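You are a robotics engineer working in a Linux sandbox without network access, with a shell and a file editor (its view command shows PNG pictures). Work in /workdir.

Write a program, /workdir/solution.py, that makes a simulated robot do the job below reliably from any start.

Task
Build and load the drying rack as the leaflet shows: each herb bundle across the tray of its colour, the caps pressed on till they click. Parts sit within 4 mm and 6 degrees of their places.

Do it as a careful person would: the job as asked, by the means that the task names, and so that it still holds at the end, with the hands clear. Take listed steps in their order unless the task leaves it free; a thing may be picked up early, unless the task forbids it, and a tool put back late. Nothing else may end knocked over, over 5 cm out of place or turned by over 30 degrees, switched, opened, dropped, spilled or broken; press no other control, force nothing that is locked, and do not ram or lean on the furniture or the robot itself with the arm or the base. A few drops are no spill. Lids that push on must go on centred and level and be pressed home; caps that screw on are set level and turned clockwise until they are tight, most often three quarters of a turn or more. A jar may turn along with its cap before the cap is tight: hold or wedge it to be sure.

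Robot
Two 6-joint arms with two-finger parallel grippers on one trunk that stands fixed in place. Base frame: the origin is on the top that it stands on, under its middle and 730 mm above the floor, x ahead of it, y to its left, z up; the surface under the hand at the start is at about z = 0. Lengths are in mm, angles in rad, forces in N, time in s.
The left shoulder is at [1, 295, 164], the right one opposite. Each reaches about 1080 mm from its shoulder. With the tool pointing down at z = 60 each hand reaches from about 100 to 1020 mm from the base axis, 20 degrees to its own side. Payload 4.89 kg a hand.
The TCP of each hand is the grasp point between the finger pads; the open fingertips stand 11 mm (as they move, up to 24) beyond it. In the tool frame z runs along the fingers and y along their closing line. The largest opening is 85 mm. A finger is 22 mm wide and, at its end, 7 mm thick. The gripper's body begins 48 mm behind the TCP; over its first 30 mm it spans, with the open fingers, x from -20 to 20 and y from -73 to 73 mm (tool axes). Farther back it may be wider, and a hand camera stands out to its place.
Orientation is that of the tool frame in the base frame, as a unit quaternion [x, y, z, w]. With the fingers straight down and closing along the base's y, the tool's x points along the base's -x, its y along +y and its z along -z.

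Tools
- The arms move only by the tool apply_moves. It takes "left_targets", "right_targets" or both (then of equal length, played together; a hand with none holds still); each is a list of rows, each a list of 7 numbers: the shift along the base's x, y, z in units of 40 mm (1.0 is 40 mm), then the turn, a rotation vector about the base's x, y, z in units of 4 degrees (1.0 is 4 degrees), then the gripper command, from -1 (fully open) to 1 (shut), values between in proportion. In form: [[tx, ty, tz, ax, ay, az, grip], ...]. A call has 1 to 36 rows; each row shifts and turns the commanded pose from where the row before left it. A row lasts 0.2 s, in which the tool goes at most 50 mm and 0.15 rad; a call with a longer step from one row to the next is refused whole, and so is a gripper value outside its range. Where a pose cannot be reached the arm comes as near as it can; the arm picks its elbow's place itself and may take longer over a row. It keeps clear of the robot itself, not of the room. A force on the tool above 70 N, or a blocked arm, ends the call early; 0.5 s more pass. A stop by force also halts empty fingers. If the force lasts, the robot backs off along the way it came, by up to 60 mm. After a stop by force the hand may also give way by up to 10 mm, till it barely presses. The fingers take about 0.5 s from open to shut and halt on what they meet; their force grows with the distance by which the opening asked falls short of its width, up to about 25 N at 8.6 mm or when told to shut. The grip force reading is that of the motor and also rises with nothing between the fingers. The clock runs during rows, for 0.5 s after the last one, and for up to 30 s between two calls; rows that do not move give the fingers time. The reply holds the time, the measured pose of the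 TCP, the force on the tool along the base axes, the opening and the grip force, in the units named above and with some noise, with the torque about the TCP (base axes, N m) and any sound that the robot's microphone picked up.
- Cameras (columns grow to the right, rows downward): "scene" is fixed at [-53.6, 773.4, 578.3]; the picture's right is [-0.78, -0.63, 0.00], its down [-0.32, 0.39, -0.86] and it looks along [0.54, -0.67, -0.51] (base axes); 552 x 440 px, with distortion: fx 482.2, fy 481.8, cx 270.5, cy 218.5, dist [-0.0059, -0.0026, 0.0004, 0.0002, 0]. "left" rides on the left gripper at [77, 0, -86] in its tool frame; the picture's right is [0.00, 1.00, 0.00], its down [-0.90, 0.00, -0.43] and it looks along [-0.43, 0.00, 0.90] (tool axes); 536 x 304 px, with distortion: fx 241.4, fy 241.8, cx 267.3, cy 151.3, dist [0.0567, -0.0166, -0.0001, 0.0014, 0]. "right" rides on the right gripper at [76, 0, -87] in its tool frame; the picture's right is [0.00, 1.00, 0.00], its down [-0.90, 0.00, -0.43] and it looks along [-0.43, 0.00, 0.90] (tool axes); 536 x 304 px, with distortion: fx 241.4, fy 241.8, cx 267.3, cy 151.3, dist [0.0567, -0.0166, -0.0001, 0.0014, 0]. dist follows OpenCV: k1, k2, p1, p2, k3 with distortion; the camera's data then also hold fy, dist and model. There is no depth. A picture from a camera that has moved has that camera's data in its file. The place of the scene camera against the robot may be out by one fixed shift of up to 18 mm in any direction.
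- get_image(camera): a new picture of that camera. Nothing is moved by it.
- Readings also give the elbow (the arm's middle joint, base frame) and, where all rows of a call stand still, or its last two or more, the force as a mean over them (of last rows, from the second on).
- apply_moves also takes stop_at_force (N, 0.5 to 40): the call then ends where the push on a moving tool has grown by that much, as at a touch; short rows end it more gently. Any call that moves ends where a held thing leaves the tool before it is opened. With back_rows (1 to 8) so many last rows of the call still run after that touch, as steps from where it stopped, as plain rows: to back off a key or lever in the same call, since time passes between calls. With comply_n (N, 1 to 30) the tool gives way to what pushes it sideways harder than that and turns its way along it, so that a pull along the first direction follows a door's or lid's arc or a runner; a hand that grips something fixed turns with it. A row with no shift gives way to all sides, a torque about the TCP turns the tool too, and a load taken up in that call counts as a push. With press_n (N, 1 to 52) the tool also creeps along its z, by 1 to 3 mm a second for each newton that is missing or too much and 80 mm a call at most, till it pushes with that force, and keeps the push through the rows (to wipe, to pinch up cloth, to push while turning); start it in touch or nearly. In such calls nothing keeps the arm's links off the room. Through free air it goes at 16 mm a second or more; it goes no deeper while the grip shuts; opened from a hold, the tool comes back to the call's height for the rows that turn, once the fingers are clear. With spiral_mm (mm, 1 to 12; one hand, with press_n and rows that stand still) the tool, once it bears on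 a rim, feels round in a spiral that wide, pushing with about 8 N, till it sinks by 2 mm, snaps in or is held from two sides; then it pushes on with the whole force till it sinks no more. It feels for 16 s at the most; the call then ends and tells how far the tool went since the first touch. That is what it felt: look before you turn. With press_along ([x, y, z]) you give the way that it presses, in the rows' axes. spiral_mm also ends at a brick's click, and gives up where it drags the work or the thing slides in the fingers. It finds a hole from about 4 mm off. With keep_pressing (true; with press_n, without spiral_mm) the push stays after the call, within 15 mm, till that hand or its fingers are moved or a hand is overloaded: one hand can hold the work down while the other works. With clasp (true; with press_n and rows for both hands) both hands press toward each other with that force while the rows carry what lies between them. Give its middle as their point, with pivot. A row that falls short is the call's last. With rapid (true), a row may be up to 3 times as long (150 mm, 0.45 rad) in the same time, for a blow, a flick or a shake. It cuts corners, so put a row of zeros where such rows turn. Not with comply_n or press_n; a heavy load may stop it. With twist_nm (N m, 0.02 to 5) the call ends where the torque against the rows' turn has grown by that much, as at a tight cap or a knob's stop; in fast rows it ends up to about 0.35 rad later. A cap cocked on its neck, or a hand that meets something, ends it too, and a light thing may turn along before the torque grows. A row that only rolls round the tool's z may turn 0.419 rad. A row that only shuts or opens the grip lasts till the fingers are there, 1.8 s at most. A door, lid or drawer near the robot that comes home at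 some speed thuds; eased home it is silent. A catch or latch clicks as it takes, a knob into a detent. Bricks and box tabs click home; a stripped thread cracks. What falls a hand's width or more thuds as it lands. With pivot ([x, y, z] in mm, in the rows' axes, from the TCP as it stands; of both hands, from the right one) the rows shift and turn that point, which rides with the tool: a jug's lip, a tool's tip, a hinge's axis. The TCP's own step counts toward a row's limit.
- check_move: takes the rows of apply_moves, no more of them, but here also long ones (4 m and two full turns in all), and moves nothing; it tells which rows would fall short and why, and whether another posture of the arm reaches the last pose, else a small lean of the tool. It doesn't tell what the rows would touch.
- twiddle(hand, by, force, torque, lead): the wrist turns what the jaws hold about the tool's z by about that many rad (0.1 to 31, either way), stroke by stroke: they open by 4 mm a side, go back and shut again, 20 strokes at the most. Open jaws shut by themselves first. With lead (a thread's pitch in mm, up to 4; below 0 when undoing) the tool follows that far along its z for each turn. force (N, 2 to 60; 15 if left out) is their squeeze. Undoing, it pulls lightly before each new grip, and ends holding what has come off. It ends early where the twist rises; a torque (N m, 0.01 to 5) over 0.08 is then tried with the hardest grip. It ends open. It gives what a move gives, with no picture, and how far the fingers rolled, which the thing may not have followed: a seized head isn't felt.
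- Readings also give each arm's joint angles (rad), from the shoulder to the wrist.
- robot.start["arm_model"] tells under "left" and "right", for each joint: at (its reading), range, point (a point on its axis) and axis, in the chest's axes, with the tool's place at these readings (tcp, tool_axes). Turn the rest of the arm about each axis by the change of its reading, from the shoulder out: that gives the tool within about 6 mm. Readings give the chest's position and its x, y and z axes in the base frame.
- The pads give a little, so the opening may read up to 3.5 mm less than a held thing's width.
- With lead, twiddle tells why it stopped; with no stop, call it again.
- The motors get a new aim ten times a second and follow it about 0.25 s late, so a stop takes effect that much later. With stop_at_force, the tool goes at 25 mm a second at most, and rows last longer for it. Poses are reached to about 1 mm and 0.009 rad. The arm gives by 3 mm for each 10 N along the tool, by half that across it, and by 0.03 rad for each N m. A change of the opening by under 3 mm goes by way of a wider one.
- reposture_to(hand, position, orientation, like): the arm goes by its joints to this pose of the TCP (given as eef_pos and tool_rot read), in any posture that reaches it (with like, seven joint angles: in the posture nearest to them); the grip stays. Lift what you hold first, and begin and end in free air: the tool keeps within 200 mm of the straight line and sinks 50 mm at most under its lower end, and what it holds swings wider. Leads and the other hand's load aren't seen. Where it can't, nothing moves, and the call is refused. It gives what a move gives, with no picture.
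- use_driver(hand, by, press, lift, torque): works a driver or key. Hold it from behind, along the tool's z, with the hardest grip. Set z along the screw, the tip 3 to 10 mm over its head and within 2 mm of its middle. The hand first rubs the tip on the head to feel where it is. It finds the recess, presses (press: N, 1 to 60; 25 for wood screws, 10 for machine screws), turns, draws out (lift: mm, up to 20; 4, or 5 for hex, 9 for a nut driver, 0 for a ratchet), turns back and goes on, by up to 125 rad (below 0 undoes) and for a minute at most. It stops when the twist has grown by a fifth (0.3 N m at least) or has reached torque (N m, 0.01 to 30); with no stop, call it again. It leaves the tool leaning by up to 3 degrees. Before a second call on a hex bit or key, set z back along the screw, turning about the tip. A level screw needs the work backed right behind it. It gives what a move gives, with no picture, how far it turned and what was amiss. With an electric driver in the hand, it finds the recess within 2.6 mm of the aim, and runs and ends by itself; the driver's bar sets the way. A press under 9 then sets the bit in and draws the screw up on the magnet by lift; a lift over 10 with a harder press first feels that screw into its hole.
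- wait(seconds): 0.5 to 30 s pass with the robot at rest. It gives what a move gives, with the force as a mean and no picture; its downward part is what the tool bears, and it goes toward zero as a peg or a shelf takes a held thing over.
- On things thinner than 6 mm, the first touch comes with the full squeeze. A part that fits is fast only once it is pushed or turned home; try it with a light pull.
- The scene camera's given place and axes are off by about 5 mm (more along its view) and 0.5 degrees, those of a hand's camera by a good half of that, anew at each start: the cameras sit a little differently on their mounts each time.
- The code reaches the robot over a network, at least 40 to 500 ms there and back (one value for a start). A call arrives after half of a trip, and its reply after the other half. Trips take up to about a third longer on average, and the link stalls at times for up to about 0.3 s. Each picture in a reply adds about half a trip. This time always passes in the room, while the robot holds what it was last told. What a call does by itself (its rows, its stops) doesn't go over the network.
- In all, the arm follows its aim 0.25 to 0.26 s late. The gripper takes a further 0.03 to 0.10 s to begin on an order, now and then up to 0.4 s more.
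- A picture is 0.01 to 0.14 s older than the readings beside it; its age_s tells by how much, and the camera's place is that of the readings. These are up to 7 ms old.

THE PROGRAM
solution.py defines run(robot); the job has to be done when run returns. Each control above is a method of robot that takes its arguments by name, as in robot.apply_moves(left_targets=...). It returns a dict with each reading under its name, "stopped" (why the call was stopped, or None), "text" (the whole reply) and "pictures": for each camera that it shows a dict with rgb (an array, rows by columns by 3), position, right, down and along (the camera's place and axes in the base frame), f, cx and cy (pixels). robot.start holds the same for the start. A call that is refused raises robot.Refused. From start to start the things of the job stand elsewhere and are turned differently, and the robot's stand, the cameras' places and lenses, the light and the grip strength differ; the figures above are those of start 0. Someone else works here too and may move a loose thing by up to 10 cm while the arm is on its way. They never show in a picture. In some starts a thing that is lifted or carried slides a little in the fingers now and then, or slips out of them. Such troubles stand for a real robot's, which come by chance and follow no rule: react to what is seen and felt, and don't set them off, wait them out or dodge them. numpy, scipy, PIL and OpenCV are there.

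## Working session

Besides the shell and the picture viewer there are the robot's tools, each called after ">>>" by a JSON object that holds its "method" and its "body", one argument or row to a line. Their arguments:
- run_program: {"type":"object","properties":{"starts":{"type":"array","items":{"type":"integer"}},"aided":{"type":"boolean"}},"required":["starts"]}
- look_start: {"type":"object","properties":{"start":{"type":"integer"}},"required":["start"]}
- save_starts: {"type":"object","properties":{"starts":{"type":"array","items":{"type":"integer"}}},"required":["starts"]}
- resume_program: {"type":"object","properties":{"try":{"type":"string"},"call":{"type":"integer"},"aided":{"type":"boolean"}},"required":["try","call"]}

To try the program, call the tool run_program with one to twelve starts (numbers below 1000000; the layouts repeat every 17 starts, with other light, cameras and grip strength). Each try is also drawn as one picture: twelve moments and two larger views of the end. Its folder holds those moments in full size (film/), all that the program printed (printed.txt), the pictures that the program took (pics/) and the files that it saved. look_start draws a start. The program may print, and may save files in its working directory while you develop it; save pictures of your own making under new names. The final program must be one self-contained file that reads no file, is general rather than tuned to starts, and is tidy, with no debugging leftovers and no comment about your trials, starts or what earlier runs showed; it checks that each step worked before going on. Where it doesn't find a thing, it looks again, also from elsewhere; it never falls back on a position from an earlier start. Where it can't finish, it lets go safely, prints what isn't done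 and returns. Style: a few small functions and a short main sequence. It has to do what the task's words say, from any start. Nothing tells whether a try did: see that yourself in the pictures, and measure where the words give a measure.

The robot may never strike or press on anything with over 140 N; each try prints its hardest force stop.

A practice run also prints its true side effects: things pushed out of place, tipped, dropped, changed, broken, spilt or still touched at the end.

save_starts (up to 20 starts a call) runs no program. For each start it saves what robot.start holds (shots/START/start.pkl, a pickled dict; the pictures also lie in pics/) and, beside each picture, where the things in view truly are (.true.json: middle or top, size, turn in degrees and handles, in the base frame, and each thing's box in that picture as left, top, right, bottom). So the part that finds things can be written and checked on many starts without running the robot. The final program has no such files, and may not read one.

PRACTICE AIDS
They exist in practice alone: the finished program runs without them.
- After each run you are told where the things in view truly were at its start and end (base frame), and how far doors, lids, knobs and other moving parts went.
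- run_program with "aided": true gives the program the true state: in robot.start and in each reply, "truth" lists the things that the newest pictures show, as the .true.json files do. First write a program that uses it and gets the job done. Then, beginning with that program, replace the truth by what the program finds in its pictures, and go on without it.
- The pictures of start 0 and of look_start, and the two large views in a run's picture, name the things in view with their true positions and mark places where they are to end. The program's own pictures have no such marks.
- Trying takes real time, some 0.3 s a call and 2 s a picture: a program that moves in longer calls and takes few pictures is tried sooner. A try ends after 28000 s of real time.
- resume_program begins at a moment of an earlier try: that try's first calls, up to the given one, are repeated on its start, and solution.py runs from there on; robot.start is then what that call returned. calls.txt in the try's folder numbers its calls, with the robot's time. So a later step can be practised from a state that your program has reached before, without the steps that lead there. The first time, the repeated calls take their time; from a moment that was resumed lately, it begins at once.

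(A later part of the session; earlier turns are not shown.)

View /tmp/a.png

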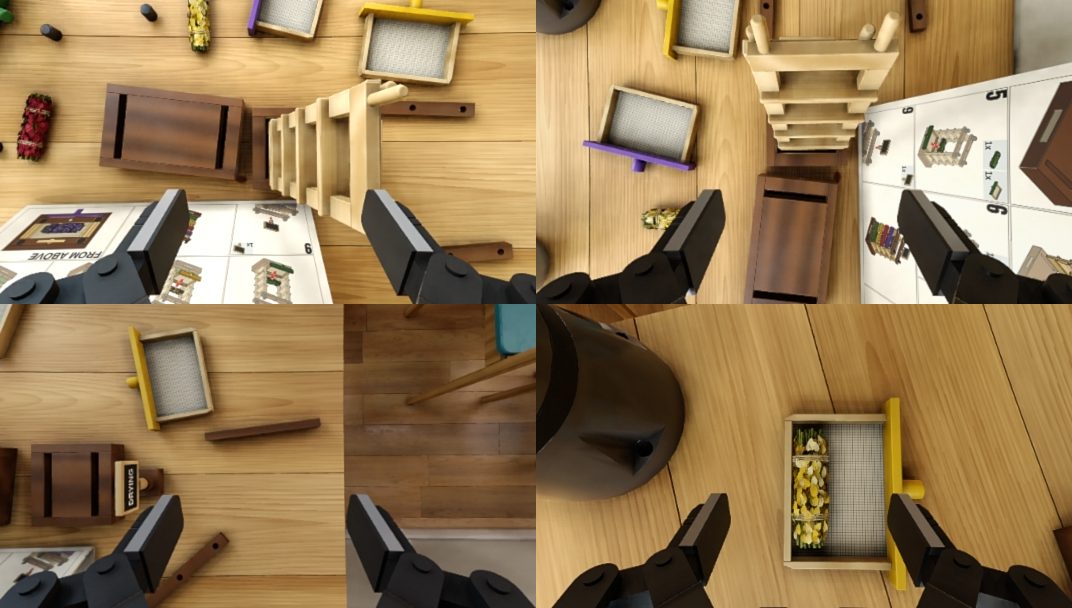

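```bash
cd /workdir/dev; ls -la; wc -l p*.py; cat build.sh; cat p1_geom.py p2_parts.py
```

```text
total 176
drwxr-xr-x 2 agent agent  4096 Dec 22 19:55 .
drwxr-xr-x 8 agent agent  4096 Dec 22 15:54 ..
-rw-r--r-- 1 agent agent  2801 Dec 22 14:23 base0.py
-rwxr-xr-x 1 agent agent   127 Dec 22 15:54 build.sh
-rw-r--r-- 1 agent agent   142 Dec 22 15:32 det.sh
-rw-r--r-- 1 agent agent  1236 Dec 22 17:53 drawdet.py
-rw-r--r-- 1 agent agent  1486 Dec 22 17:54 dumps.py
-rw-r--r-- 1 agent agent  3654 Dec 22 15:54 exp1.py
-rw-r--r-- 1 agent agent  2137 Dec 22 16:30 exp2.py
-rw-r--r-- 1 agent agent  1544 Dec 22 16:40 exp3.py
-rw-r--r-- 1 agent agent  1308 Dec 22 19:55 exp4.py
-rw-r--r-- 1 agent agent  4060 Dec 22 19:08 hook.py
-rw-r--r-- 1 agent agent  2796 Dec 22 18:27 hook2.py
-rw-r--r-- 1 agent agent   822 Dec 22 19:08 hook3.py
-rw-r--r-- 1 agent agent  1785 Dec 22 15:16 lay.py
-rw-r--r-- 1 agent agent  3326 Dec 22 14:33 meas.py
-rwxr-xr-x 1 agent agent   270 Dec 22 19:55 mkres.sh
-rw-r--r-- 1 agent agent  2580 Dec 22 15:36 off.py
-rw-r--r-- 1 agent agent  2777 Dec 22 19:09 offplan.py
-rw-r--r-- 1 agent agent  4924 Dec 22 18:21 p1_geom.py
-rw-r--r-- 1 agent agent  9564 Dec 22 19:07 p2_parts.py
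-rw-r--r-- 1 agent agent 15280 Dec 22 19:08 p3_vision.py
-rw-r--r-- 1 agent agent  2793 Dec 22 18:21 p4_body.py
-rw-r--r-- 1 agent agent  7892 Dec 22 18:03 p5_move.py
-rw-r--r-- 1 agent agent  8867 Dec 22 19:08 p6_scene.py
-rw-r--r-- 1 agent agent  8056 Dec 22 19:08 p7_hand.py
-rw-r--r-- 1 agent agent  9158 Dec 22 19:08 p8_job.py
-rw-r--r-- 1 agent agent   193 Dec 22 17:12 plan.sh
-rw-r--r-- 1 agent agent  1828 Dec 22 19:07 t_bal.py
-rw-r--r-- 1 agent agent  1200 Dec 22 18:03 t_detect.py
-rw-r--r-- 1 agent agent  1399 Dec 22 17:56 t_fit.py
-rw-r--r-- 1 agent agent  1256 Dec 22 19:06 t_pal.py
  132 p1_geom.py
  173 p2_parts.py
  264 p3_vision.py
   49 p4_body.py
  152 p5_move.py
  175 p6_scene.py
  192 p7_hand.py
  221 p8_job.py
 1358 total
#!/bin/bash
cd /workdir/dev
cat p[1-9]_*.py "$@" > ../solution.py
python3 -m py_compile ../solution.py && wc -l ../solution.py
"""Builds and loads the herb drying rack with two arms, guided by the hand cameras.

Lengths are in mm, angles in degrees unless noted; a pose is a 4 x 4 matrix.
"""
import re
from copy import copy
from dataclasses import dataclass, field
from functools import cache
from heapq import heapify, heappop, heappush
from itertools import combinations, islice, product

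import cv2
import numpy as np
from numpy.linalg import inv, norm
from scipy.optimize import least_squares
from scipy.spatial.distance import cdist
from scipy.spatial.transform import Rotation

RANDOM = np.random.default_rng(0)


class Failed(Exception):
    """A step did not work out."""


# ---------------------------------------------------------------- geometry

def frame(x=0, y=0, z=0, yaw=0, pitch=0, roll=0):
    """One pose, or a stack of poses if arrays are given."""
    values = np.stack(np.broadcast_arrays(x, y, z, yaw, pitch, roll), -1)
    return rigid(values[..., :3], Rotation.from_euler("ZYX", values[..., 3:], degrees=True))


def rigid(position, rotation):
    pose = np.zeros(np.shape(position)[:-1] + (4, 4))
    pose[..., :3, :3], pose[..., :3, 3], pose[..., 3, 3] = rotation.as_matrix(), position, 1
    return pose


def apply(pose, points):
    return np.asarray(points) @ np.swapaxes(pose[..., :3, :3], -1, -2) + pose[..., None, :3, 3]


def raised(pose, height):
    return frame(z=height) @ pose


def heading(pose):
    return np.degrees(np.arctan2(pose[1, 0], pose[0, 0]))


def difference(start, end):
    """The shift and the rotation vector that lead from one pose to another."""
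    turn = Rotation.from_matrix(end[:3, :3] @ start[:3, :3].T)
    return end[:3, 3] - start[:3, 3], turn.as_rotvec(degrees=True)


def apart(start, end):
    return tuple(norm(part) for part in difference(start, end))


def unit(vector):
    return vector / norm(vector, axis=-1, keepdims=True)


def lattice(xs, ys, zs, step):
    """Points that fill a box; each extent is a pair or a single value."""
    axes = [np.linspace(np.min(a), np.max(a), int(np.ceil(np.ptp(a) / step)) + 1) for a in (xs, ys, zs)]
    return np.stack(np.meshgrid(*axes), -1).reshape(-1, 3)


class Block:
    """A box, or a rod along z, with its edges and the normals of the two faces at each edge."""

    def __init__(self, xs, ys, zs, pose=np.eye(4), rod=False):
        extent = np.array([xs, ys, zs], float)
        self.pose, half = pose @ frame(*extent.mean(1)), np.ptp(extent, axis=1) / 2
        self.half = half * ((.7, .7, 1) if rod else 1)
        self.points = apply(self.pose, lattice(*np.c_[-half, half], step=60))
        angles = np.radians(np.arange(0, 360, 22.5) if rod else np.arange(45, 360, 90))
        ring = np.c_[np.cos(angles), np.sin(angles), 0 * angles] * half * (1 if rod else np.sqrt(2))
        after, up = np.roll(ring, -1, 0), 0 * ring + (0, 0, 1)
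        out, top = unit(ring + after), up * half
        ends = np.hstack([(ring + top, after + top), (ring - top, after - top), (after - top, after + top)])
        faces = np.hstack([(out, up), (out, -up), (out, np.roll(out, -1, 0))])
        self.edges = np.vstack([apply(self.pose, ends), faces @ self.pose[:3, :3].T]).swapaxes(0, 1)

    def moved(self, pose):
        block = copy(self)
        block.pose, block.points, block.edges = pose @ self.pose, apply(pose, self.points), moved_edges(self.edges, pose)
        return block


def moved_edges(edges, pose):
    return edges @ pose[:3, :3].T + np.outer((1, 1, 0, 0), pose[:3, 3])


def rod(x, y, radius, zs, pose=np.eye(4)):
    return Block((x - radius, x + radius), (y - radius, y + radius), zs, pose, rod=True)


def mouth(hole):
    """The rim of a hole, as edges that count from every side."""
    rim = hole.edges[:len(hole.edges) // 3].copy()
    rim[:, 2] = -rim[:, 3]
    return rim


class Solids:
    """The blocks of several things, for distances and lines of sight."""

    def __init__(self, things):
        blocks = [(thing.pose @ block.pose, block.half) for thing in things for block in thing.kind.blocks]
        self.inverse = np.float32(inv([pose for pose, _ in blocks])[:, :3]).reshape(-1, 4)
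        self.half = np.float32([half for _, half in blocks])[..., None]

    def local(self, points):
        """Points in the frame of each block: blocks by axes by points."""
        return (self.inverse[:, :3] @ np.float32(points).T + self.inverse[:, 3:]).reshape(len(self.half), 3, -1)

    def distance(self, points):
        out = abs(self.local(points)) - self.half
        return (norm(np.maximum(out, 0), axis=1) + np.minimum(out.max(1), 0)).min(0)

    def hide(self, eye, points):
        start = self.local([eye])
        way = self.local(points) - start + 1e-9
        near, far = (.3 - self.half - start) / way, (self.half - .3 - start) / way
        enter, leave = np.minimum(near, far).max(1), np.maximum(near, far).min(1)
        return ((enter < leave) & (enter > 0) & (enter < 1)).any(0)


# ---------------------------------------------------------------- the parts

# Mean and spread of brightness, redness and blueness against the table top (see Picture.relative_tones).
PALETTE = {
    "table": ((-.05, 0, -.02), (.28, .028, .1)), "shade": ((-.9, .03, -.18), (.45, .045, .16)),
    "pale": ((.1, 0, .19), (.32, .025, .08)), "white": ((.2, .01, .45), (.4, .03, .11)),
    "brown": ((-.85, .2, 0), (.4, .055, .14)), "hole": ((-2.7, .4, 0), (.6, .35, .35)),
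    "black": ((-1.4, .04, .34), (.38, .07, .15)),
    "green": ((-.4, -.95, -.4), (.45, .25, .35)), "yellow": ((0, -.25, -.6), (.45, .13, .4)),
    "red": ((-1.2, 1.1, .55), (.55, .4, .25)), "purple": ((-.9, .58, 1.1), (.5, .22, .28))}
COLOURS = list(PALETTE)
HERBS = {"green": "mint", "yellow": "chamomile", "red": "rose", "purple": "lavender"}
LEDGES = (41, 83, 125, 167)
DOWN = frame(pitch=180)
FINGERTIP = 23.5


@dataclass(eq=False)
class Kind:
    """A part's shape, standing on its origin, with how it looks and how it is held."""
    name: str
    blocks: list
    marks: list = field(default_factory=list)
    lines: list = field(default_factory=list)
    holds: list = field(default_factory=list)
    rough_holds: list = field(default_factory=list)
    turns: tuple = (0, 180)
    loose: bool = True
    tint: list = ()

    def __post_init__(self):
        corners = np.vstack([block.points for block in self.blocks])
        self.extent = np.c_[corners.min(0), corners.max(0)]
        self.hull = lattice(*self.extent, step=max(20, np.ptp(corners) / 12))
        self.edges = np.vstack([block.edges for block in self.blocks] + self.lines)
        self.marks = np.vstack(self.marks or [np.empty((0, 5))])
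        self.solids = Solids([Thing(self, np.eye(4))])

    @cache
    def marks_shown(self, eye):
        """Which marks count from a viewpoint: the part may neither hide one nor lie behind one off it."""
        beyond = np.where(self.marks[:, 4:] < 0, 3, .96)
        return ~self.solids.hide(eye, eye + beyond * (self.marks[:, :3] - eye))


@dataclass(eq=False)
class Thing:
    kind: Kind
    pose: np.ndarray = None
    built: bool = False

    def distance(self, points):
        return self.kind.solids.distance(apply(inv(self.pose), points))


@dataclass(eq=False)
class Hold:
    """The tool's pose on a part, the part's width there and the opening to come with."""
    pose: np.ndarray
    width: float
    opening: float
    cost: float


def marks(colour, weight, *points):
    """Points that show a colour, or that do not show it if the weight is negative."""
    points = np.vstack(points)
    return np.c_[points, np.tile((COLOURS.index(colour), weight / len(points)), (len(points), 1))]


def tint(*colours):
    return sorted({COLOURS.index(colour) for colour in colours})


def fence(xs, ys, z, step):
    points = lattice(xs, ys, z, step)
    return points[np.isin(points[:, 0], xs) | np.isin(points[:, 1], ys)]


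def ring(x, y, zs, step):
    """Points round a rectangle of these half sizes, at several heights."""
    return np.vstack([fence((-x, x), (-y, y), z, step) for z in zs])


def circle(radius, z, step=30):
    return np.array([(radius * np.cos(a), radius * np.sin(a), z) for a in np.radians(range(0, 360, step))])


def holds(tips, width, opening, yaws=(0, 180), tilts=(0,), rolls=(0,)):
    """Holds with the fingertips no lower than a point, tilting about the closing line and rolling across it."""
    return [Hold(frame(*tips[:2], tips[2] + 11 * abs(np.sin(np.radians(tilt))) + abs(roll) * opening / 100, yaw, -tilt, roll)
                 @ frame(z=FINGERTIP) @ DOWN, width, opening, abs(tilt) / 5 + 2 * abs(roll))
            for yaw, tilt, roll in product(yaws, tilts, rolls)]


def tray_kind(colour):
    body = [Block((-76, 76), (-38, -30), (0, 24)), rod(0, 12, 8, (38, 58), frame(roll=90)),
            Block((-64, 64), (-30, 58), (0, 3)), Block((-64, 64), (52, 58), (0, 16)),
            Block((-64, -58), (-30, 58), (0, 16)), Block((58, 64), (-30, 58), (0, 16))]
    looks = [marks(colour, .55, lattice((-73, 73), -34, 23, 12)), marks(colour, .25, lattice((-4, 4), (-55, -43), 16, 6)),
             marks(colour, -.75, lattice((-56, 56), -25, 22, 16), [(x, -44, 2) for x in (-65, -45, -20, 20, 45, 65)],
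                   [(x, -34, z) for x in (-88, -80, 80, 88) for z in (2, 22)], [(x, -50, 12) for x in (-14, 14)]),
             marks("white", .2, fence((-52, 52), (-22, 46), 4, 18)),
             marks("white", -.25, fence((-69, 69), (-34, 63), 14, 20))]
    leans = (0, -15, 15, -30, 30, -42, 42)
    walls = (holds((0, 55, 6), 6, 22, tilts=leans) + holds((61, 6, 6), 6, 22, (90, -90), leans)
             + holds((-61, 6, 6), 6, 22, (90, -90), leans))
    return Kind(colour + " tray", body, looks, holds=holds((0, -52, 2), 16, 34, (90,), (18, 22, 26, 30)), rough_holds=walls,
                turns=(0,), tint=tint(colour))


def bundle_kind(colour):
    looks = [marks(colour, 1, lattice((-44, 44), (-9, 9), 13, 8)), marks(colour, -1, ring(53, 19, [9], 9), ring(60, 25, [9], 17))]
    return Kind(HERBS[colour] + " bundle", [Block((-49, 49), (-15, 15), (0, 17))], looks,
                holds=holds((0, 0, 3), 32, 46, tilts=(0, -15, 15, -30, 30, -45, 45)),
                rough_holds=holds((0, 0, 1), 32, 44, tilts=(0, -15, 15, -30, 30), rolls=(-13, 13)),
                tint=tint(colour, "green", colour if colour == "green" else "yellow"))


FOOT = Kind("foot", [Block((-95, 95), (-58, 58), (0, 32))],
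            [marks("brown", .6, ring(91, 54, [32], 20), lattice((-45, 45), (-25, 25), 32, 30)),
             marks("hole", .4, *(lattice(x, (-40, 40), 32, 12) for x in (-73, -69, 69, 73))),
             marks("brown", -1, ring(99, 62, (0, 32), 22), ring(109, 72, [16], 30))],
            [mouth(Block((x - 5.4, x + 5.4), (-45.5, 45.5), (6, 32))) for x in (-71, 71)],
            [hold for x in (-85.7, 85.7) for hold in holds((x, 0, 27), 18.5, 21.5, (90, -90))], turns=(0,))
LADDER = Kind("ladder side",
              [Block((-5, 5), (-45, 45), zs) for zs in ((0, 26), (192, 207))]
              + [Block((-5, 5), ys, (0, 207)) for ys in ((-45, -29), (29, 45))]
              + [Block((-13, 13), (-45, 45), (z - 5, z)) for z in LEDGES]
              + [rod(0, y, radius, zs) for y in (-34, 34) for radius, zs in ((4, (207, 225)), (2.7, (225, 229)))],
              holds=holds((0, 0, 183), 10, 26, (90, -90)))
RAIL = Kind("top rail", [Block((-88, 88), (-10, 10), (0, 12))],
            [marks("brown", 1, ring(85, 6, [11], 12)), marks("brown", -1, ring(92, 14, [6], 14), ring(99, 20, [6], 25))],
            [mouth(rod(x, 0, 4.5, (0, 12))) for x in (-71, 0, 71)],
            holds((0, 0, 2.5), 20, 34, tilts=(0, -15, 15, -30, 30)),
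            [hold for x in (-40, 0, 40) for hold in holds((x, 0, 1.5), 20, 30, tilts=(0, -25, 25), rolls=(-10, 0, 10))])
CAP = Kind("cap", [rod(0, 0, 9, (0, 15)), rod(0, 0, 6.5, (15, 18))],
           [marks("black", 1, circle(5, 17), circle(5, 3)), marks("black", -1, circle(14, 9), circle(20, 9))],
           holds=holds((0, 0, 4), 18, 32, range(0, 360, 15), (0, -12, 12, -25, 25, -40, 40)), turns=tuple(range(0, 360, 30)))
SIGN = Kind("sign", [rod(0, 0, 4, (0, 14)), rod(0, 0, 8, (14, 28)), Block((-33, 33), (-4, 4), (28, 66))],
            holds=holds((0, 0, 44), 8, 24), turns=(0,))
HOLDER = Kind("holder", [Block((-58, 58), (-55, 55), (0, 32)), Block((-20, 20), (55, 118), (0, 32))],
              [marks("brown", .7, ring(54, 51, (6, 30), 14), lattice((-40, 40), 0, 32, 10)),
               marks("brown", .3, fence((-16, 16), (62, 114), 30, 11)),
               marks("brown", -1, ring(64, 61, (0, 32), 16), fence((-26, 26), (64, 124), 16, 12))],
              turns=(0,), loose=False)
SLOPE = frame(pitch=-58)
LEAFLET = Kind("leaflet", [Block((0, 314), (-210, 210), (-4, 0), SLOPE), Block((3, 193), (-210, 210), (0, 4))]
               + [Block((z / 1.6, 193), (-210, 210), (0, z)) for z in (50, 100, 150, 200)],
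               [marks("white", 1, apply(SLOPE, fence((5, 105), (-205, 205), 0, 15))),
                marks("white", -1, lattice(-6, (-210, 210), 0, 20), *(lattice((0, 30), y, 0, 3) for y in (-216, 216)))],
               turns=(0,), loose=False)
CORNER = Kind("corner of the room",
              [Block((0, 100), (-100, 1400), (0, 900)), Block((-900, 0), (-100, 0), (0, 900)),
               Block((-30, 0), (490, 1400), (170, 900)), Block((-900, -530), (0, 50), (200, 270))],
              [marks("pale", 1, lattice(6, (10, 300), 0, 20), lattice((-400, -10), -6, 0, 25)),
               marks("pale", -1, lattice(-6, (10, 300), 0, 20), lattice((-400, -10), 6, 0, 25))], turns=(0,), loose=False)
CAMERA_POLE = Kind("pole", [Block((-18, 18), (-18, 18), (0, 1200)), Block((-42, 42), (-42, 42), (0, 110)),
                            Block((-120, 70), (-32, 32), (100, 170))], loose=False)
TRAYS = {colour: tray_kind(colour) for colour in HERBS}
BUNDLES = {colour: bundle_kind(colour) for colour in HERBS}

# Where the parts stand in the holder, and where they belong on the foot.
LADDERS_STORED = [frame(0, y, 6, 90) for y in (-32, 32)]
SIGN_STORED = frame(0, 98, 21)
SEATS = {LADDER: [frame(x, 0, 6) for x in (-71, 71)], RAIL: [frame(0, y, 213) for y in (34, -34)],
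         CAP: [frame(x, y, 225) for y in (34, -34) for x in (-71, 71)], SIGN: [frame(0, 34, 211)]}
DEPTHS = {LADDER: 26, RAIL: 22, CAP: 10, SIGN: 14}
TRAY_SEATS = {colour: frame(0, -17, 6 + ledge) for colour, ledge in zip(HERBS, LEDGES)}
BUNDLE_SEAT = frame(0, 11, 3)
HOLDER.solids = Solids([Thing(LADDER, pose) for pose in LADDERS_STORED] + [Thing(SIGN, SIGN_STORED), Thing(HOLDER, np.eye(4))])
```

```bash
cd /workdir/dev; cat p3_vision.py p4_body.py
```

```text
# ---------------------------------------------------------------- seeing

BALL = unit(np.array([corner for corner in product((-1., 0, 1), repeat=3) if any(corner)]))


class Picture:
    """A picture of a hand camera, with each pixel's share in the colours of the palette."""

    def __init__(self, data, arm, robot_balls):
        self.arm, self.rgb, self.tool, self.roots = arm, data["rgb"], arm.pose, np.sqrt(np.float32(data["rgb"]))
        self.given = rigid(data["position"], Rotation.from_matrix(np.c_[data["right"], data["down"], data["along"]]))
        self.focus = np.array([data["f"], data.get("fy", data["f"])])
        self.centre, self.dist = np.array([data["cx"], data["cy"]]), np.array(data.get("dist", [0] * 5), float)
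        self.robot = np.full(self.rgb.shape[:2], -np.inf, np.float32)
        for ball in robot_balls[norm(robot_balls[:, :3] - self.given[:3, 3], axis=1) > 45]:
            self.paint(self.robot, ball[:3] + BALL * ball[3] * 1.1, np.inf)
        self.robot[:, [0, -1]] = self.robot[[0, -1]] = np.inf
        tones = np.clip(self.relative_tones(), np.float32((-3.5, -1.4, -1.1)), np.float32((.5, 1.6, 1.4)))
        likeness = np.dstack([np.exp(-.5 * (((tones - mean) / spread) ** 2).sum(2)) / np.prod(spread) ** .5
                              for mean, spread in np.float32(list(PALETTE.values()))])
        self.shares = likeness / (likeness.sum(2, keepdims=True) + 1e-4)
        for colour, included in (("brown", "hole"), ("pale", "white")):
            self.shares[..., COLOURS.index(colour)] += self.shares[..., COLOURS.index(included)]

    @property
    def pose(self):
        return self.given @ self.arm.mount

    def relative_tones(self):
        """Brightness, redness and blueness against the table nearby, whose light varies across the picture."""
        red, green, blue = cv2.split(np.log(self.rgb.astype(np.float32) + 4))
        tones = np.dstack([green, red - green + .5 * (blue - green), blue - green])
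        small, free = cv2.blur(tones, (4, 4))[2::4, 2::4], self.robot[2::4, 2::4] < 0
        wood = free & (abs(small[..., 1] + .04) < .1) & (small[..., 2] < -.35)
        table = usual = np.median(small[wood] if wood.any() else small[free], 0)
        for blur in (40, 20, 12, 9, 8, 8):
            weight = np.dstack([np.exp(-.5 * (((small - table) / np.float32((.22, .05, .11))) ** 2).sum(2)) * free] * 3)
            table = ((cv2.GaussianBlur(weight * small, (0, 0), blur) + .02 * table)
                     / (cv2.GaussianBlur(weight, (0, 0), blur) + .02))
            table = usual + np.clip(table - usual, np.float32((-.7, -.05, -.35)), np.float32((.4, .05, .12)))
        tones -= cv2.resize(table, tones.shape[1::-1])
        tones[..., 1] -= .5 * np.minimum(tones[..., 2] + .5, 0)
        return tones

    def project(self, points):
        """Pixels of points; those behind the camera land far outside the picture."""
        x, y, z = np.moveaxis((points - self.pose[:3, 3]) @ self.pose[:3, :3], -1, 0)
        x, y = x / np.maximum(z, 1), y / np.maximum(z, 1)
        k1, k2, p1, p2, k3 = self.dist
        r = np.minimum(x * x + y * y, 2)
        scale = 1 + r * (k1 + r * (k2 + r * k3)) + 2 * np.clip(p1 * y + p2 * x, -.01, .01)
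        return np.stack([x * scale + p2 * r, y * scale + p1 * r], -1) * self.focus + self.centre

    def rays(self, pixels):
        """Directions of pixels in the camera's own frame."""
        plain = np.float64((pixels - self.centre) / self.focus)
        flat = cv2.undistortPoints(plain[:, None], np.eye(3), self.dist)[:, 0]
        return unit(np.c_[flat, np.ones(len(flat))])

    def index(self, pixels):
        height, width = self.robot.shape
        return np.clip(pixels[..., 1] + .5, 0, height - 1).astype(int), np.clip(pixels[..., 0] + .5, 0, width - 1).astype(int)

    def change_across(self, grid, tint):
        """How fast the colour changes along bunches of lines; given a tint, only where that begins or ends."""
        def change(image):
            profiles = np.mean([cv2.remap(image, lines, None, cv2.INTER_CUBIC) for lines in grid], 0)
            return norm(np.atleast_3d(profiles[:, 6:] - profiles[:, :-6]), axis=2)

        if not tint:
            return change(self.roots)
        mask = cv2.morphologyEx(self.shares[..., tint].sum(2), cv2.MORPH_CLOSE, np.ones((5, 5)))
        return change(self.roots) * change(cv2.GaussianBlur(mask, (0, 0), 1.5)) * 3

    def paint(self, canvas, points, value):
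        ahead = points[(points - self.pose[:3, 3]) @ self.pose[:3, 2] > 8]
        if len(ahead) > 2:
            cv2.fillConvexPoly(canvas, cv2.convexHull(self.project(ahead).round().astype(np.int32)), float(value))

    def cover(self, things):
        """For each pixel, the top of the highest known thing that it shows."""
        canvas = np.full_like(self.robot, -np.inf)
        shapes = [apply(thing.pose, block.points) for thing in things if thing.kind is not CORNER for block in thing.kind.blocks]
        for points in sorted(shapes, key=lambda points: points[:, 2].max()):
            self.paint(canvas, points, points[:, 2].max())
        return np.maximum(canvas, self.robot)


def calibrate(pictures):
    """How a camera really sits on its mount, from spots that several of its pictures share."""
    sift, matcher = cv2.SIFT_create(contrastThreshold=.012), cv2.BFMatcher()
    spots = []
    for picture in pictures:
        keys, codes = sift.detectAndCompute(cv2.cvtColor(picture.rgb, cv2.COLOR_RGB2GRAY), np.uint8(picture.robot < 0))
        pixels = np.array([key.pt for key in keys]) - .25
        spots.append((picture.given, picture.rays(pixels), codes, picture.shares[picture.index(pixels)][:, 0] > .5))
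    pairs = [(a[0], b[0], a[1][best.queryIdx], b[1][best.trainIdx], a[3][best.queryIdx])
             for a, b in combinations(spots, 2) if apart(a[0], b[0])[0] > 50
             for best, second in matcher.knnMatch(a[2], b[2], 2) if best.distance < .75 * second.distance]
    pose_a, pose_b, ray_a, ray_b, on_table = map(np.array, zip(*pairs))

    def misses(values):
        """By how many pixels the two rays of each pair miss each other, and the table."""
        a, b = pose_a @ frame(*values), pose_b @ frame(*values)
        u, v = np.einsum("nij,nj->ni", a[:, :3, :3], ray_a), np.einsum("nij,nj->ni", b[:, :3, :3], ray_b)
        base, normal = (b - a)[:, :3, 3], np.cross(u, v)
        sine = norm(normal, axis=1)
        reach = (np.cross(base, v) * normal).sum(1) / sine ** 2
        scale = pictures[0].focus[0] / np.clip(reach, 100, 600)
        return np.r_[(normal * base).sum(1) / sine * scale, (a[:, 2, 3] + reach * u[:, 2]) * sine * scale]

    values = np.zeros(6)
    for limit, scale in ((9, 1.5), (2.5, .5), (1.2, .3)):
        close = (abs(misses(values)) < limit).reshape(2, -1)
        used = np.r_[close[0], close.all(0) & on_table]
        values = least_squares(lambda v: np.r_[misses(v)[used], v / (12, 12, 12, 1, 1, 1)], values,
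                               loss="cauchy", f_scale=scale).x
    return frame(*values)


class Evidence:
    """What some pictures show of the colours at points that other things do not hide."""

    def __init__(self, pictures, others):
        self.views = [(picture, picture.cover(others)) for picture in pictures]
        self.others = others

    def at(self, points, colours, shown=lambda picture: True):
        votes = seen = 0
        for picture, cover in self.views:
            rows, columns = picture.index(picture.project(points))
            free = (cover[rows, columns] < points[..., 2] - 1) & shown(picture)
            votes, seen = votes + free * picture.shares[rows, columns, colours], seen + free
        return votes / np.maximum(seen, 1), seen > 0

    def score(self, kind, poses):
        """1 for a full match and 0 for none; and the share of the part that is in view."""
        def shown(picture):
            eyes = apply(inv(poses), [picture.pose[:3, 3]])[:, 0]
            cells, which = np.unique((eyes / 50).round() * 50, axis=0, return_inverse=True)
            return np.array([kind.marks_shown(tuple(eye)) for eye in cells])[which]

        votes, seen = self.at(apply(poses, kind.marks[:, :3]), kind.marks[:, 3].astype(int), shown)
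        on, off = np.maximum(kind.marks[:, 4], 0), np.maximum(-kind.marks[:, 4], 0)
        return votes @ on / np.maximum(seen @ on, .7) - (votes @ off + .02) / (seen @ off + .04), seen @ on

    def climb(self, kind, poses, spreads, turn=.7):
        """The best matches near some poses, best first."""
        for spread in spreads:
            best = poses[np.argsort(-self.score(kind, poses)[0])[:25]]
            x, y, yaw = RANDOM.normal(0, spread, (3, 500))
            poses = np.vstack([best, best[RANDOM.integers(len(best), size=500)] @ frame(x, y, 0, turn * yaw)])
        return poses[np.argsort(-self.score(kind, poses)[0])[0]]

    def search(self, kind, xs, ys):
        """The best match for a part on the table within a region."""
        own = kind.marks[(kind.marks[:, 3] == kind.marks[0, 3]) & (kind.marks[:, 4] > 0)]
        points = lattice(xs, ys, own[:, 2].mean(), 4)
        seeds = points[self.at(points, int(own[0, 3]))[0] > .5]
        for other in self.others:
            seeds = seeds[other.distance(seeds) > 5]
        if not len(seeds):
            return frame(*points[0, :2])
        x, y, _ = RANDOM.choice(seeds, 6000).T
        u, v = RANDOM.choice(own, 6000).T[:2]
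        poses = frame(x, y, 0, RANDOM.uniform(-180, 180, 6000)) @ frame(-u, -v)
        turn = min(.7, 70 / np.ptp(kind.marks[:, :2]))
        best = self.climb(kind, poses, (12, 7, 4, 2), turn)
        return self.climb(kind, best @ frame(yaw=(0, 90, 180, 270)), (2, 1), turn)


def balance(bundle, evidence):
    """Centres a bundle, whose outline is ragged, on the patch of its colours."""
    x, y = np.meshgrid(np.arange(-60., 61), np.arange(-24., 25))
    for _ in range(6):
        points = apply(bundle.pose, np.dstack([x, y, 0 * x + 9]))
        votes, seen = zip(*(evidence.at(points, colour) for colour in bundle.kind.tint))
        mask = np.uint8(np.where(seen[0], sum(votes) > .5, (abs(x) < 49) & (abs(y) < 16)))
        mask = cv2.morphologyEx(np.pad(mask, 9), cv2.MORPH_CLOSE, np.ones((7, 9)))[9:-9, 9:-9]
        patch = cv2.moments(cv2.morphologyEx(mask, cv2.MORPH_OPEN, np.ones((7, 7))))
        if patch["m00"]:
            turn = np.degrees(np.arctan2(2 * patch["mu11"], patch["mu20"] - patch["mu02"])) / 2
            bundle.pose = bundle.pose @ frame(patch["m10"] / patch["m00"] - 60, patch["m01"] / patch["m00"] - 24, 0, turn)


def edge_points(thing, picture, solids):
    """Short pieces of a thing's outline that a picture should show: middles and directions."""
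    start, end, one, other = thing.kind.edges.swapaxes(0, 1)
    eye = apply(inv(thing.pose), [picture.pose[:3, 3]]) - start
    outline = (eye * one).sum(1) * (eye * other).sum(1) < 0
    counts = np.ceil(norm(end - start, axis=1) / 12).astype(int) * outline
    steps = np.repeat((end - start) / np.maximum(counts, 1)[:, None], counts, 0)
    middles = np.repeat(start, counts, 0) + steps * (np.hstack([np.arange(n) for n in counts]) + .5)[:, None]
    shown = ~solids.hide(picture.pose[:3, 3], apply(thing.pose, middles))
    return middles[shown], steps[shown]


class Outline:
    """How sharply the colour changes across each piece of a thing's outline, within some pixels of it."""

    def __init__(self, thing, pictures, solids, reach):
        self.offsets, self.pieces, changes, lengths = np.arange(-reach - .25, reach + .3, .25), [], [], []
        across = np.arange(-reach - 1, reach + 1.1, .25)[:, None]
        for picture in pictures:
            middles, steps = edge_points(thing, picture, solids)
            along = picture.project(apply(thing.pose, middles + steps * np.linspace(-.4, .4, 7)[:, None, None]))
            normals = unit((along[-1] - along[0]) @ [[0, 1], [-1, 0]] + 1e-9)
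            grid = np.float32(along[:, :, None] + normals[:, None] * across)
            free = (picture.robot[picture.index(grid)] < 0).all(0)
            free = free[:, 6:] & free[:, :-6]
            used = free.mean(1) > (.5 if reach > 4 else .99)
            if used.any():
                changes.append(picture.change_across(grid[:, used], thing.kind.tint) * free[used])
                lengths.append(norm(steps[used], axis=1))
                self.pieces.append((picture, middles[used], normals[used], along[3, used]))
        change = np.vstack(changes or [self.offsets[None][:0]])
        self.peaks = change * ((change > np.roll(change, 1, 1)) & (change >= np.roll(change, -1, 1)))
        self.peaks[:, [0, -1]] = 0
        self.weights = np.sqrt(np.hstack([[], *lengths]) / 12)

    def shifts(self, pose):
        """By how many pixels each piece would be shifted at another pose."""
        return np.hstack([[], *(((picture.project(apply(pose, middles)) - pixels) * normals).sum(1)
                                for picture, middles, normals, pixels in self.pieces)])

    def support(self, shifts):
        """For each row of shifts, the share of the outline that would then lie on an edge."""
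        nearness = np.exp(-.5 * np.subtract.outer(self.offsets, self.offsets) ** 2)
        strength = np.minimum(np.tanh(self.peaks / 3) @ nearness, 1)
        columns = np.clip((shifts - self.offsets[0]) * 4 + .5, 0, len(self.offsets) - 1).astype(int)
        return strength[np.arange(len(strength)), columns] @ self.weights / max(self.weights.sum(), 8)

    def nearest(self):
        """The shift of the likeliest edge at each piece, and how far it can be trusted."""
        strength = self.peaks * np.exp(-(self.offsets / self.offsets[-2]) ** 2)
        return self.offsets[strength.argmax(1)], np.minimum(strength.max(1) / 2, 1) * self.weights


def fit(thing, pictures, others, freedom=(4, 4, 0, 4, 0, 0), pivot=np.eye(4), reach=12):
    """Moves a thing's outline onto its edges in the pictures; returns the share of edges that agree.

    freedom: how far it may plausibly shift and turn along the pivot's axes, in the order of frame().
    """
    start, values = thing.pose, np.zeros(6)

    def posed(values):
        return start @ pivot @ frame(*values * freedom) @ inv(pivot)

    for reach in (reach, 3, 2, 1.5):
        outline, base = Outline(thing, pictures, Solids([thing, *others]), reach), values
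        slopes = np.array([outline.shifts(posed(base + step)) / .01 for step in np.eye(6) * .01])
        if reach > 4:
            tries = RANDOM.normal(size=(3000, 6)) * RANDOM.uniform(0, 2.5, (3000, 1))
            for spread in (.5, .25, .12, .06):
                tries = tries[np.argsort(.015 * np.log1p((tries ** 2).sum(1)) - outline.support(tries @ slopes))[:60]]
                values, tries = tries[0], np.vstack([tries, np.repeat(tries, 12, 0) + RANDOM.normal(0, spread, (720, 6))])
        else:
            places, weights = outline.nearest()
            for _ in range(4):
                miss = (values - base) @ slopes - places
                weighted = slopes * weights ** 2 / (1 + (3 * miss / reach) ** 2)
                values = values - np.linalg.solve(weighted @ slopes.T + .5 * np.eye(6), weighted @ miss + .5 * values)
        thing.pose = posed(values)
    return outline.support(outline.shifts(thing.pose))
# ---------------------------------------------------------------- the robot's body

SHOULDER = np.array([60., 420, 164])
JOINT_RANGES = np.array([(-2.9, 2.9), (-1.6, 1.9), (.15, 2.8), (-1.1, 4.7), (.3, 2.85), (-2.98, 2.98)])
# The arm is covered by so many balls of such a radius on each stretch between two of its stations.
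BALL_COUNTS, BALL_RADII = (3, 3, 10, 3, 9, 3, 3, 3), (76, 66, 62, 64, 50, 50, 50, 48)
BALL_PLACES = np.vstack([np.linspace(a, b, count) for a, b, count in zip(np.eye(9), np.eye(9)[1:], BALL_COUNTS)])


def cross(a, b):
    return np.array([a[1] * b[2] - a[2] * b[1], a[2] * b[0] - a[0] * b[2], a[0] * b[1] - a[1] * b[0]])


@cache
def hand_balls(opening):
    tip, y = 24 - 13 * (opening / 85) ** 2, opening / 2
    finger = [(x, y + 7, tip - back, 7.5) for x in (-5, 5) for back in (7, 17, 27, 36)]
    finger += [(0, y + 17, tip - 46, 16), (0, 40 + y / 3, -48, 20), (0, 50, -70, 23), (0, 18, -70, 24)]
    rest = [(0, 0, -105, 42), (0, 0, -145, 44), (77, 0, -90, 28), (48, 0, -105, 24), (-42, 0, -95, 24)]
    return np.vstack([finger, np.multiply(finger, (1, -1, 1, 1)), rest])


def posture(sign, tool, opening):
    """How far (rad) an arm stays within its joints' ranges, and the balls that cover it from its base out."""
    mirror = np.array([1, sign, 1])
    x, z = tool[:3, 0] * mirror, tool[:3, 2] * mirror
    wrist = tool[:3, 3] * mirror - 242.1 * z
    way = wrist - SHOULDER
    pan = -np.arctan2(way[1], way[0]) - np.arcsin(min(134 / norm(way[:2]), 1))
    out, side = np.array([np.cos(pan), -np.sin(pan), 0]), np.array([np.sin(pan), np.cos(pan), 0])
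    link = unit(cross(z, side))
    far, high = (way - 100 * link) @ out, (way - 100 * link)[2]
    bend = np.arccos(np.clip((far ** 2 + high ** 2 - 425 ** 2 - 392 ** 2) / (2 * 425 * 392), -1, 1))
    lift = np.arctan2(far, high) - np.arctan2(392 * np.sin(bend), 425 + 392 * np.cos(bend))
    angles = np.array([pan, lift, bend, lift + bend - np.arctan2(-link[2], link @ out),
                       np.arccos(-z @ side), np.arctan2(x @ cross(z, link), -x @ link)])
    slack = min(*(angles - JOINT_RANGES[:, 0]), *(JOINT_RANGES[:, 1] - angles), norm(way[:2]) / 140 - 1)
    elbow = SHOULDER + 425 * (np.sin(lift) * out + (0, 0, np.cos(lift)))
    stations = [SHOULDER - (0, 0, 164), SHOULDER, SHOULDER - 138 * side, elbow - 138 * side, elbow - 8 * side,
                wrist - 100 * link + 130 * side, wrist - 110 * link, wrist + 12 * link, wrist + 70 * z]
    hand = hand_balls(round(opening))
    centres = np.vstack([BALL_PLACES @ stations * mirror, apply(tool, hand[:, :3])])
    return slack, np.column_stack([centres, np.hstack([np.repeat(BALL_RADII, BALL_COUNTS), hand[:, 3]])])


def gap(balls, others):
    return (cdist(balls[:, :3], others[:, :3]) - balls[:, 3:] - others[:, 3]).min()
```

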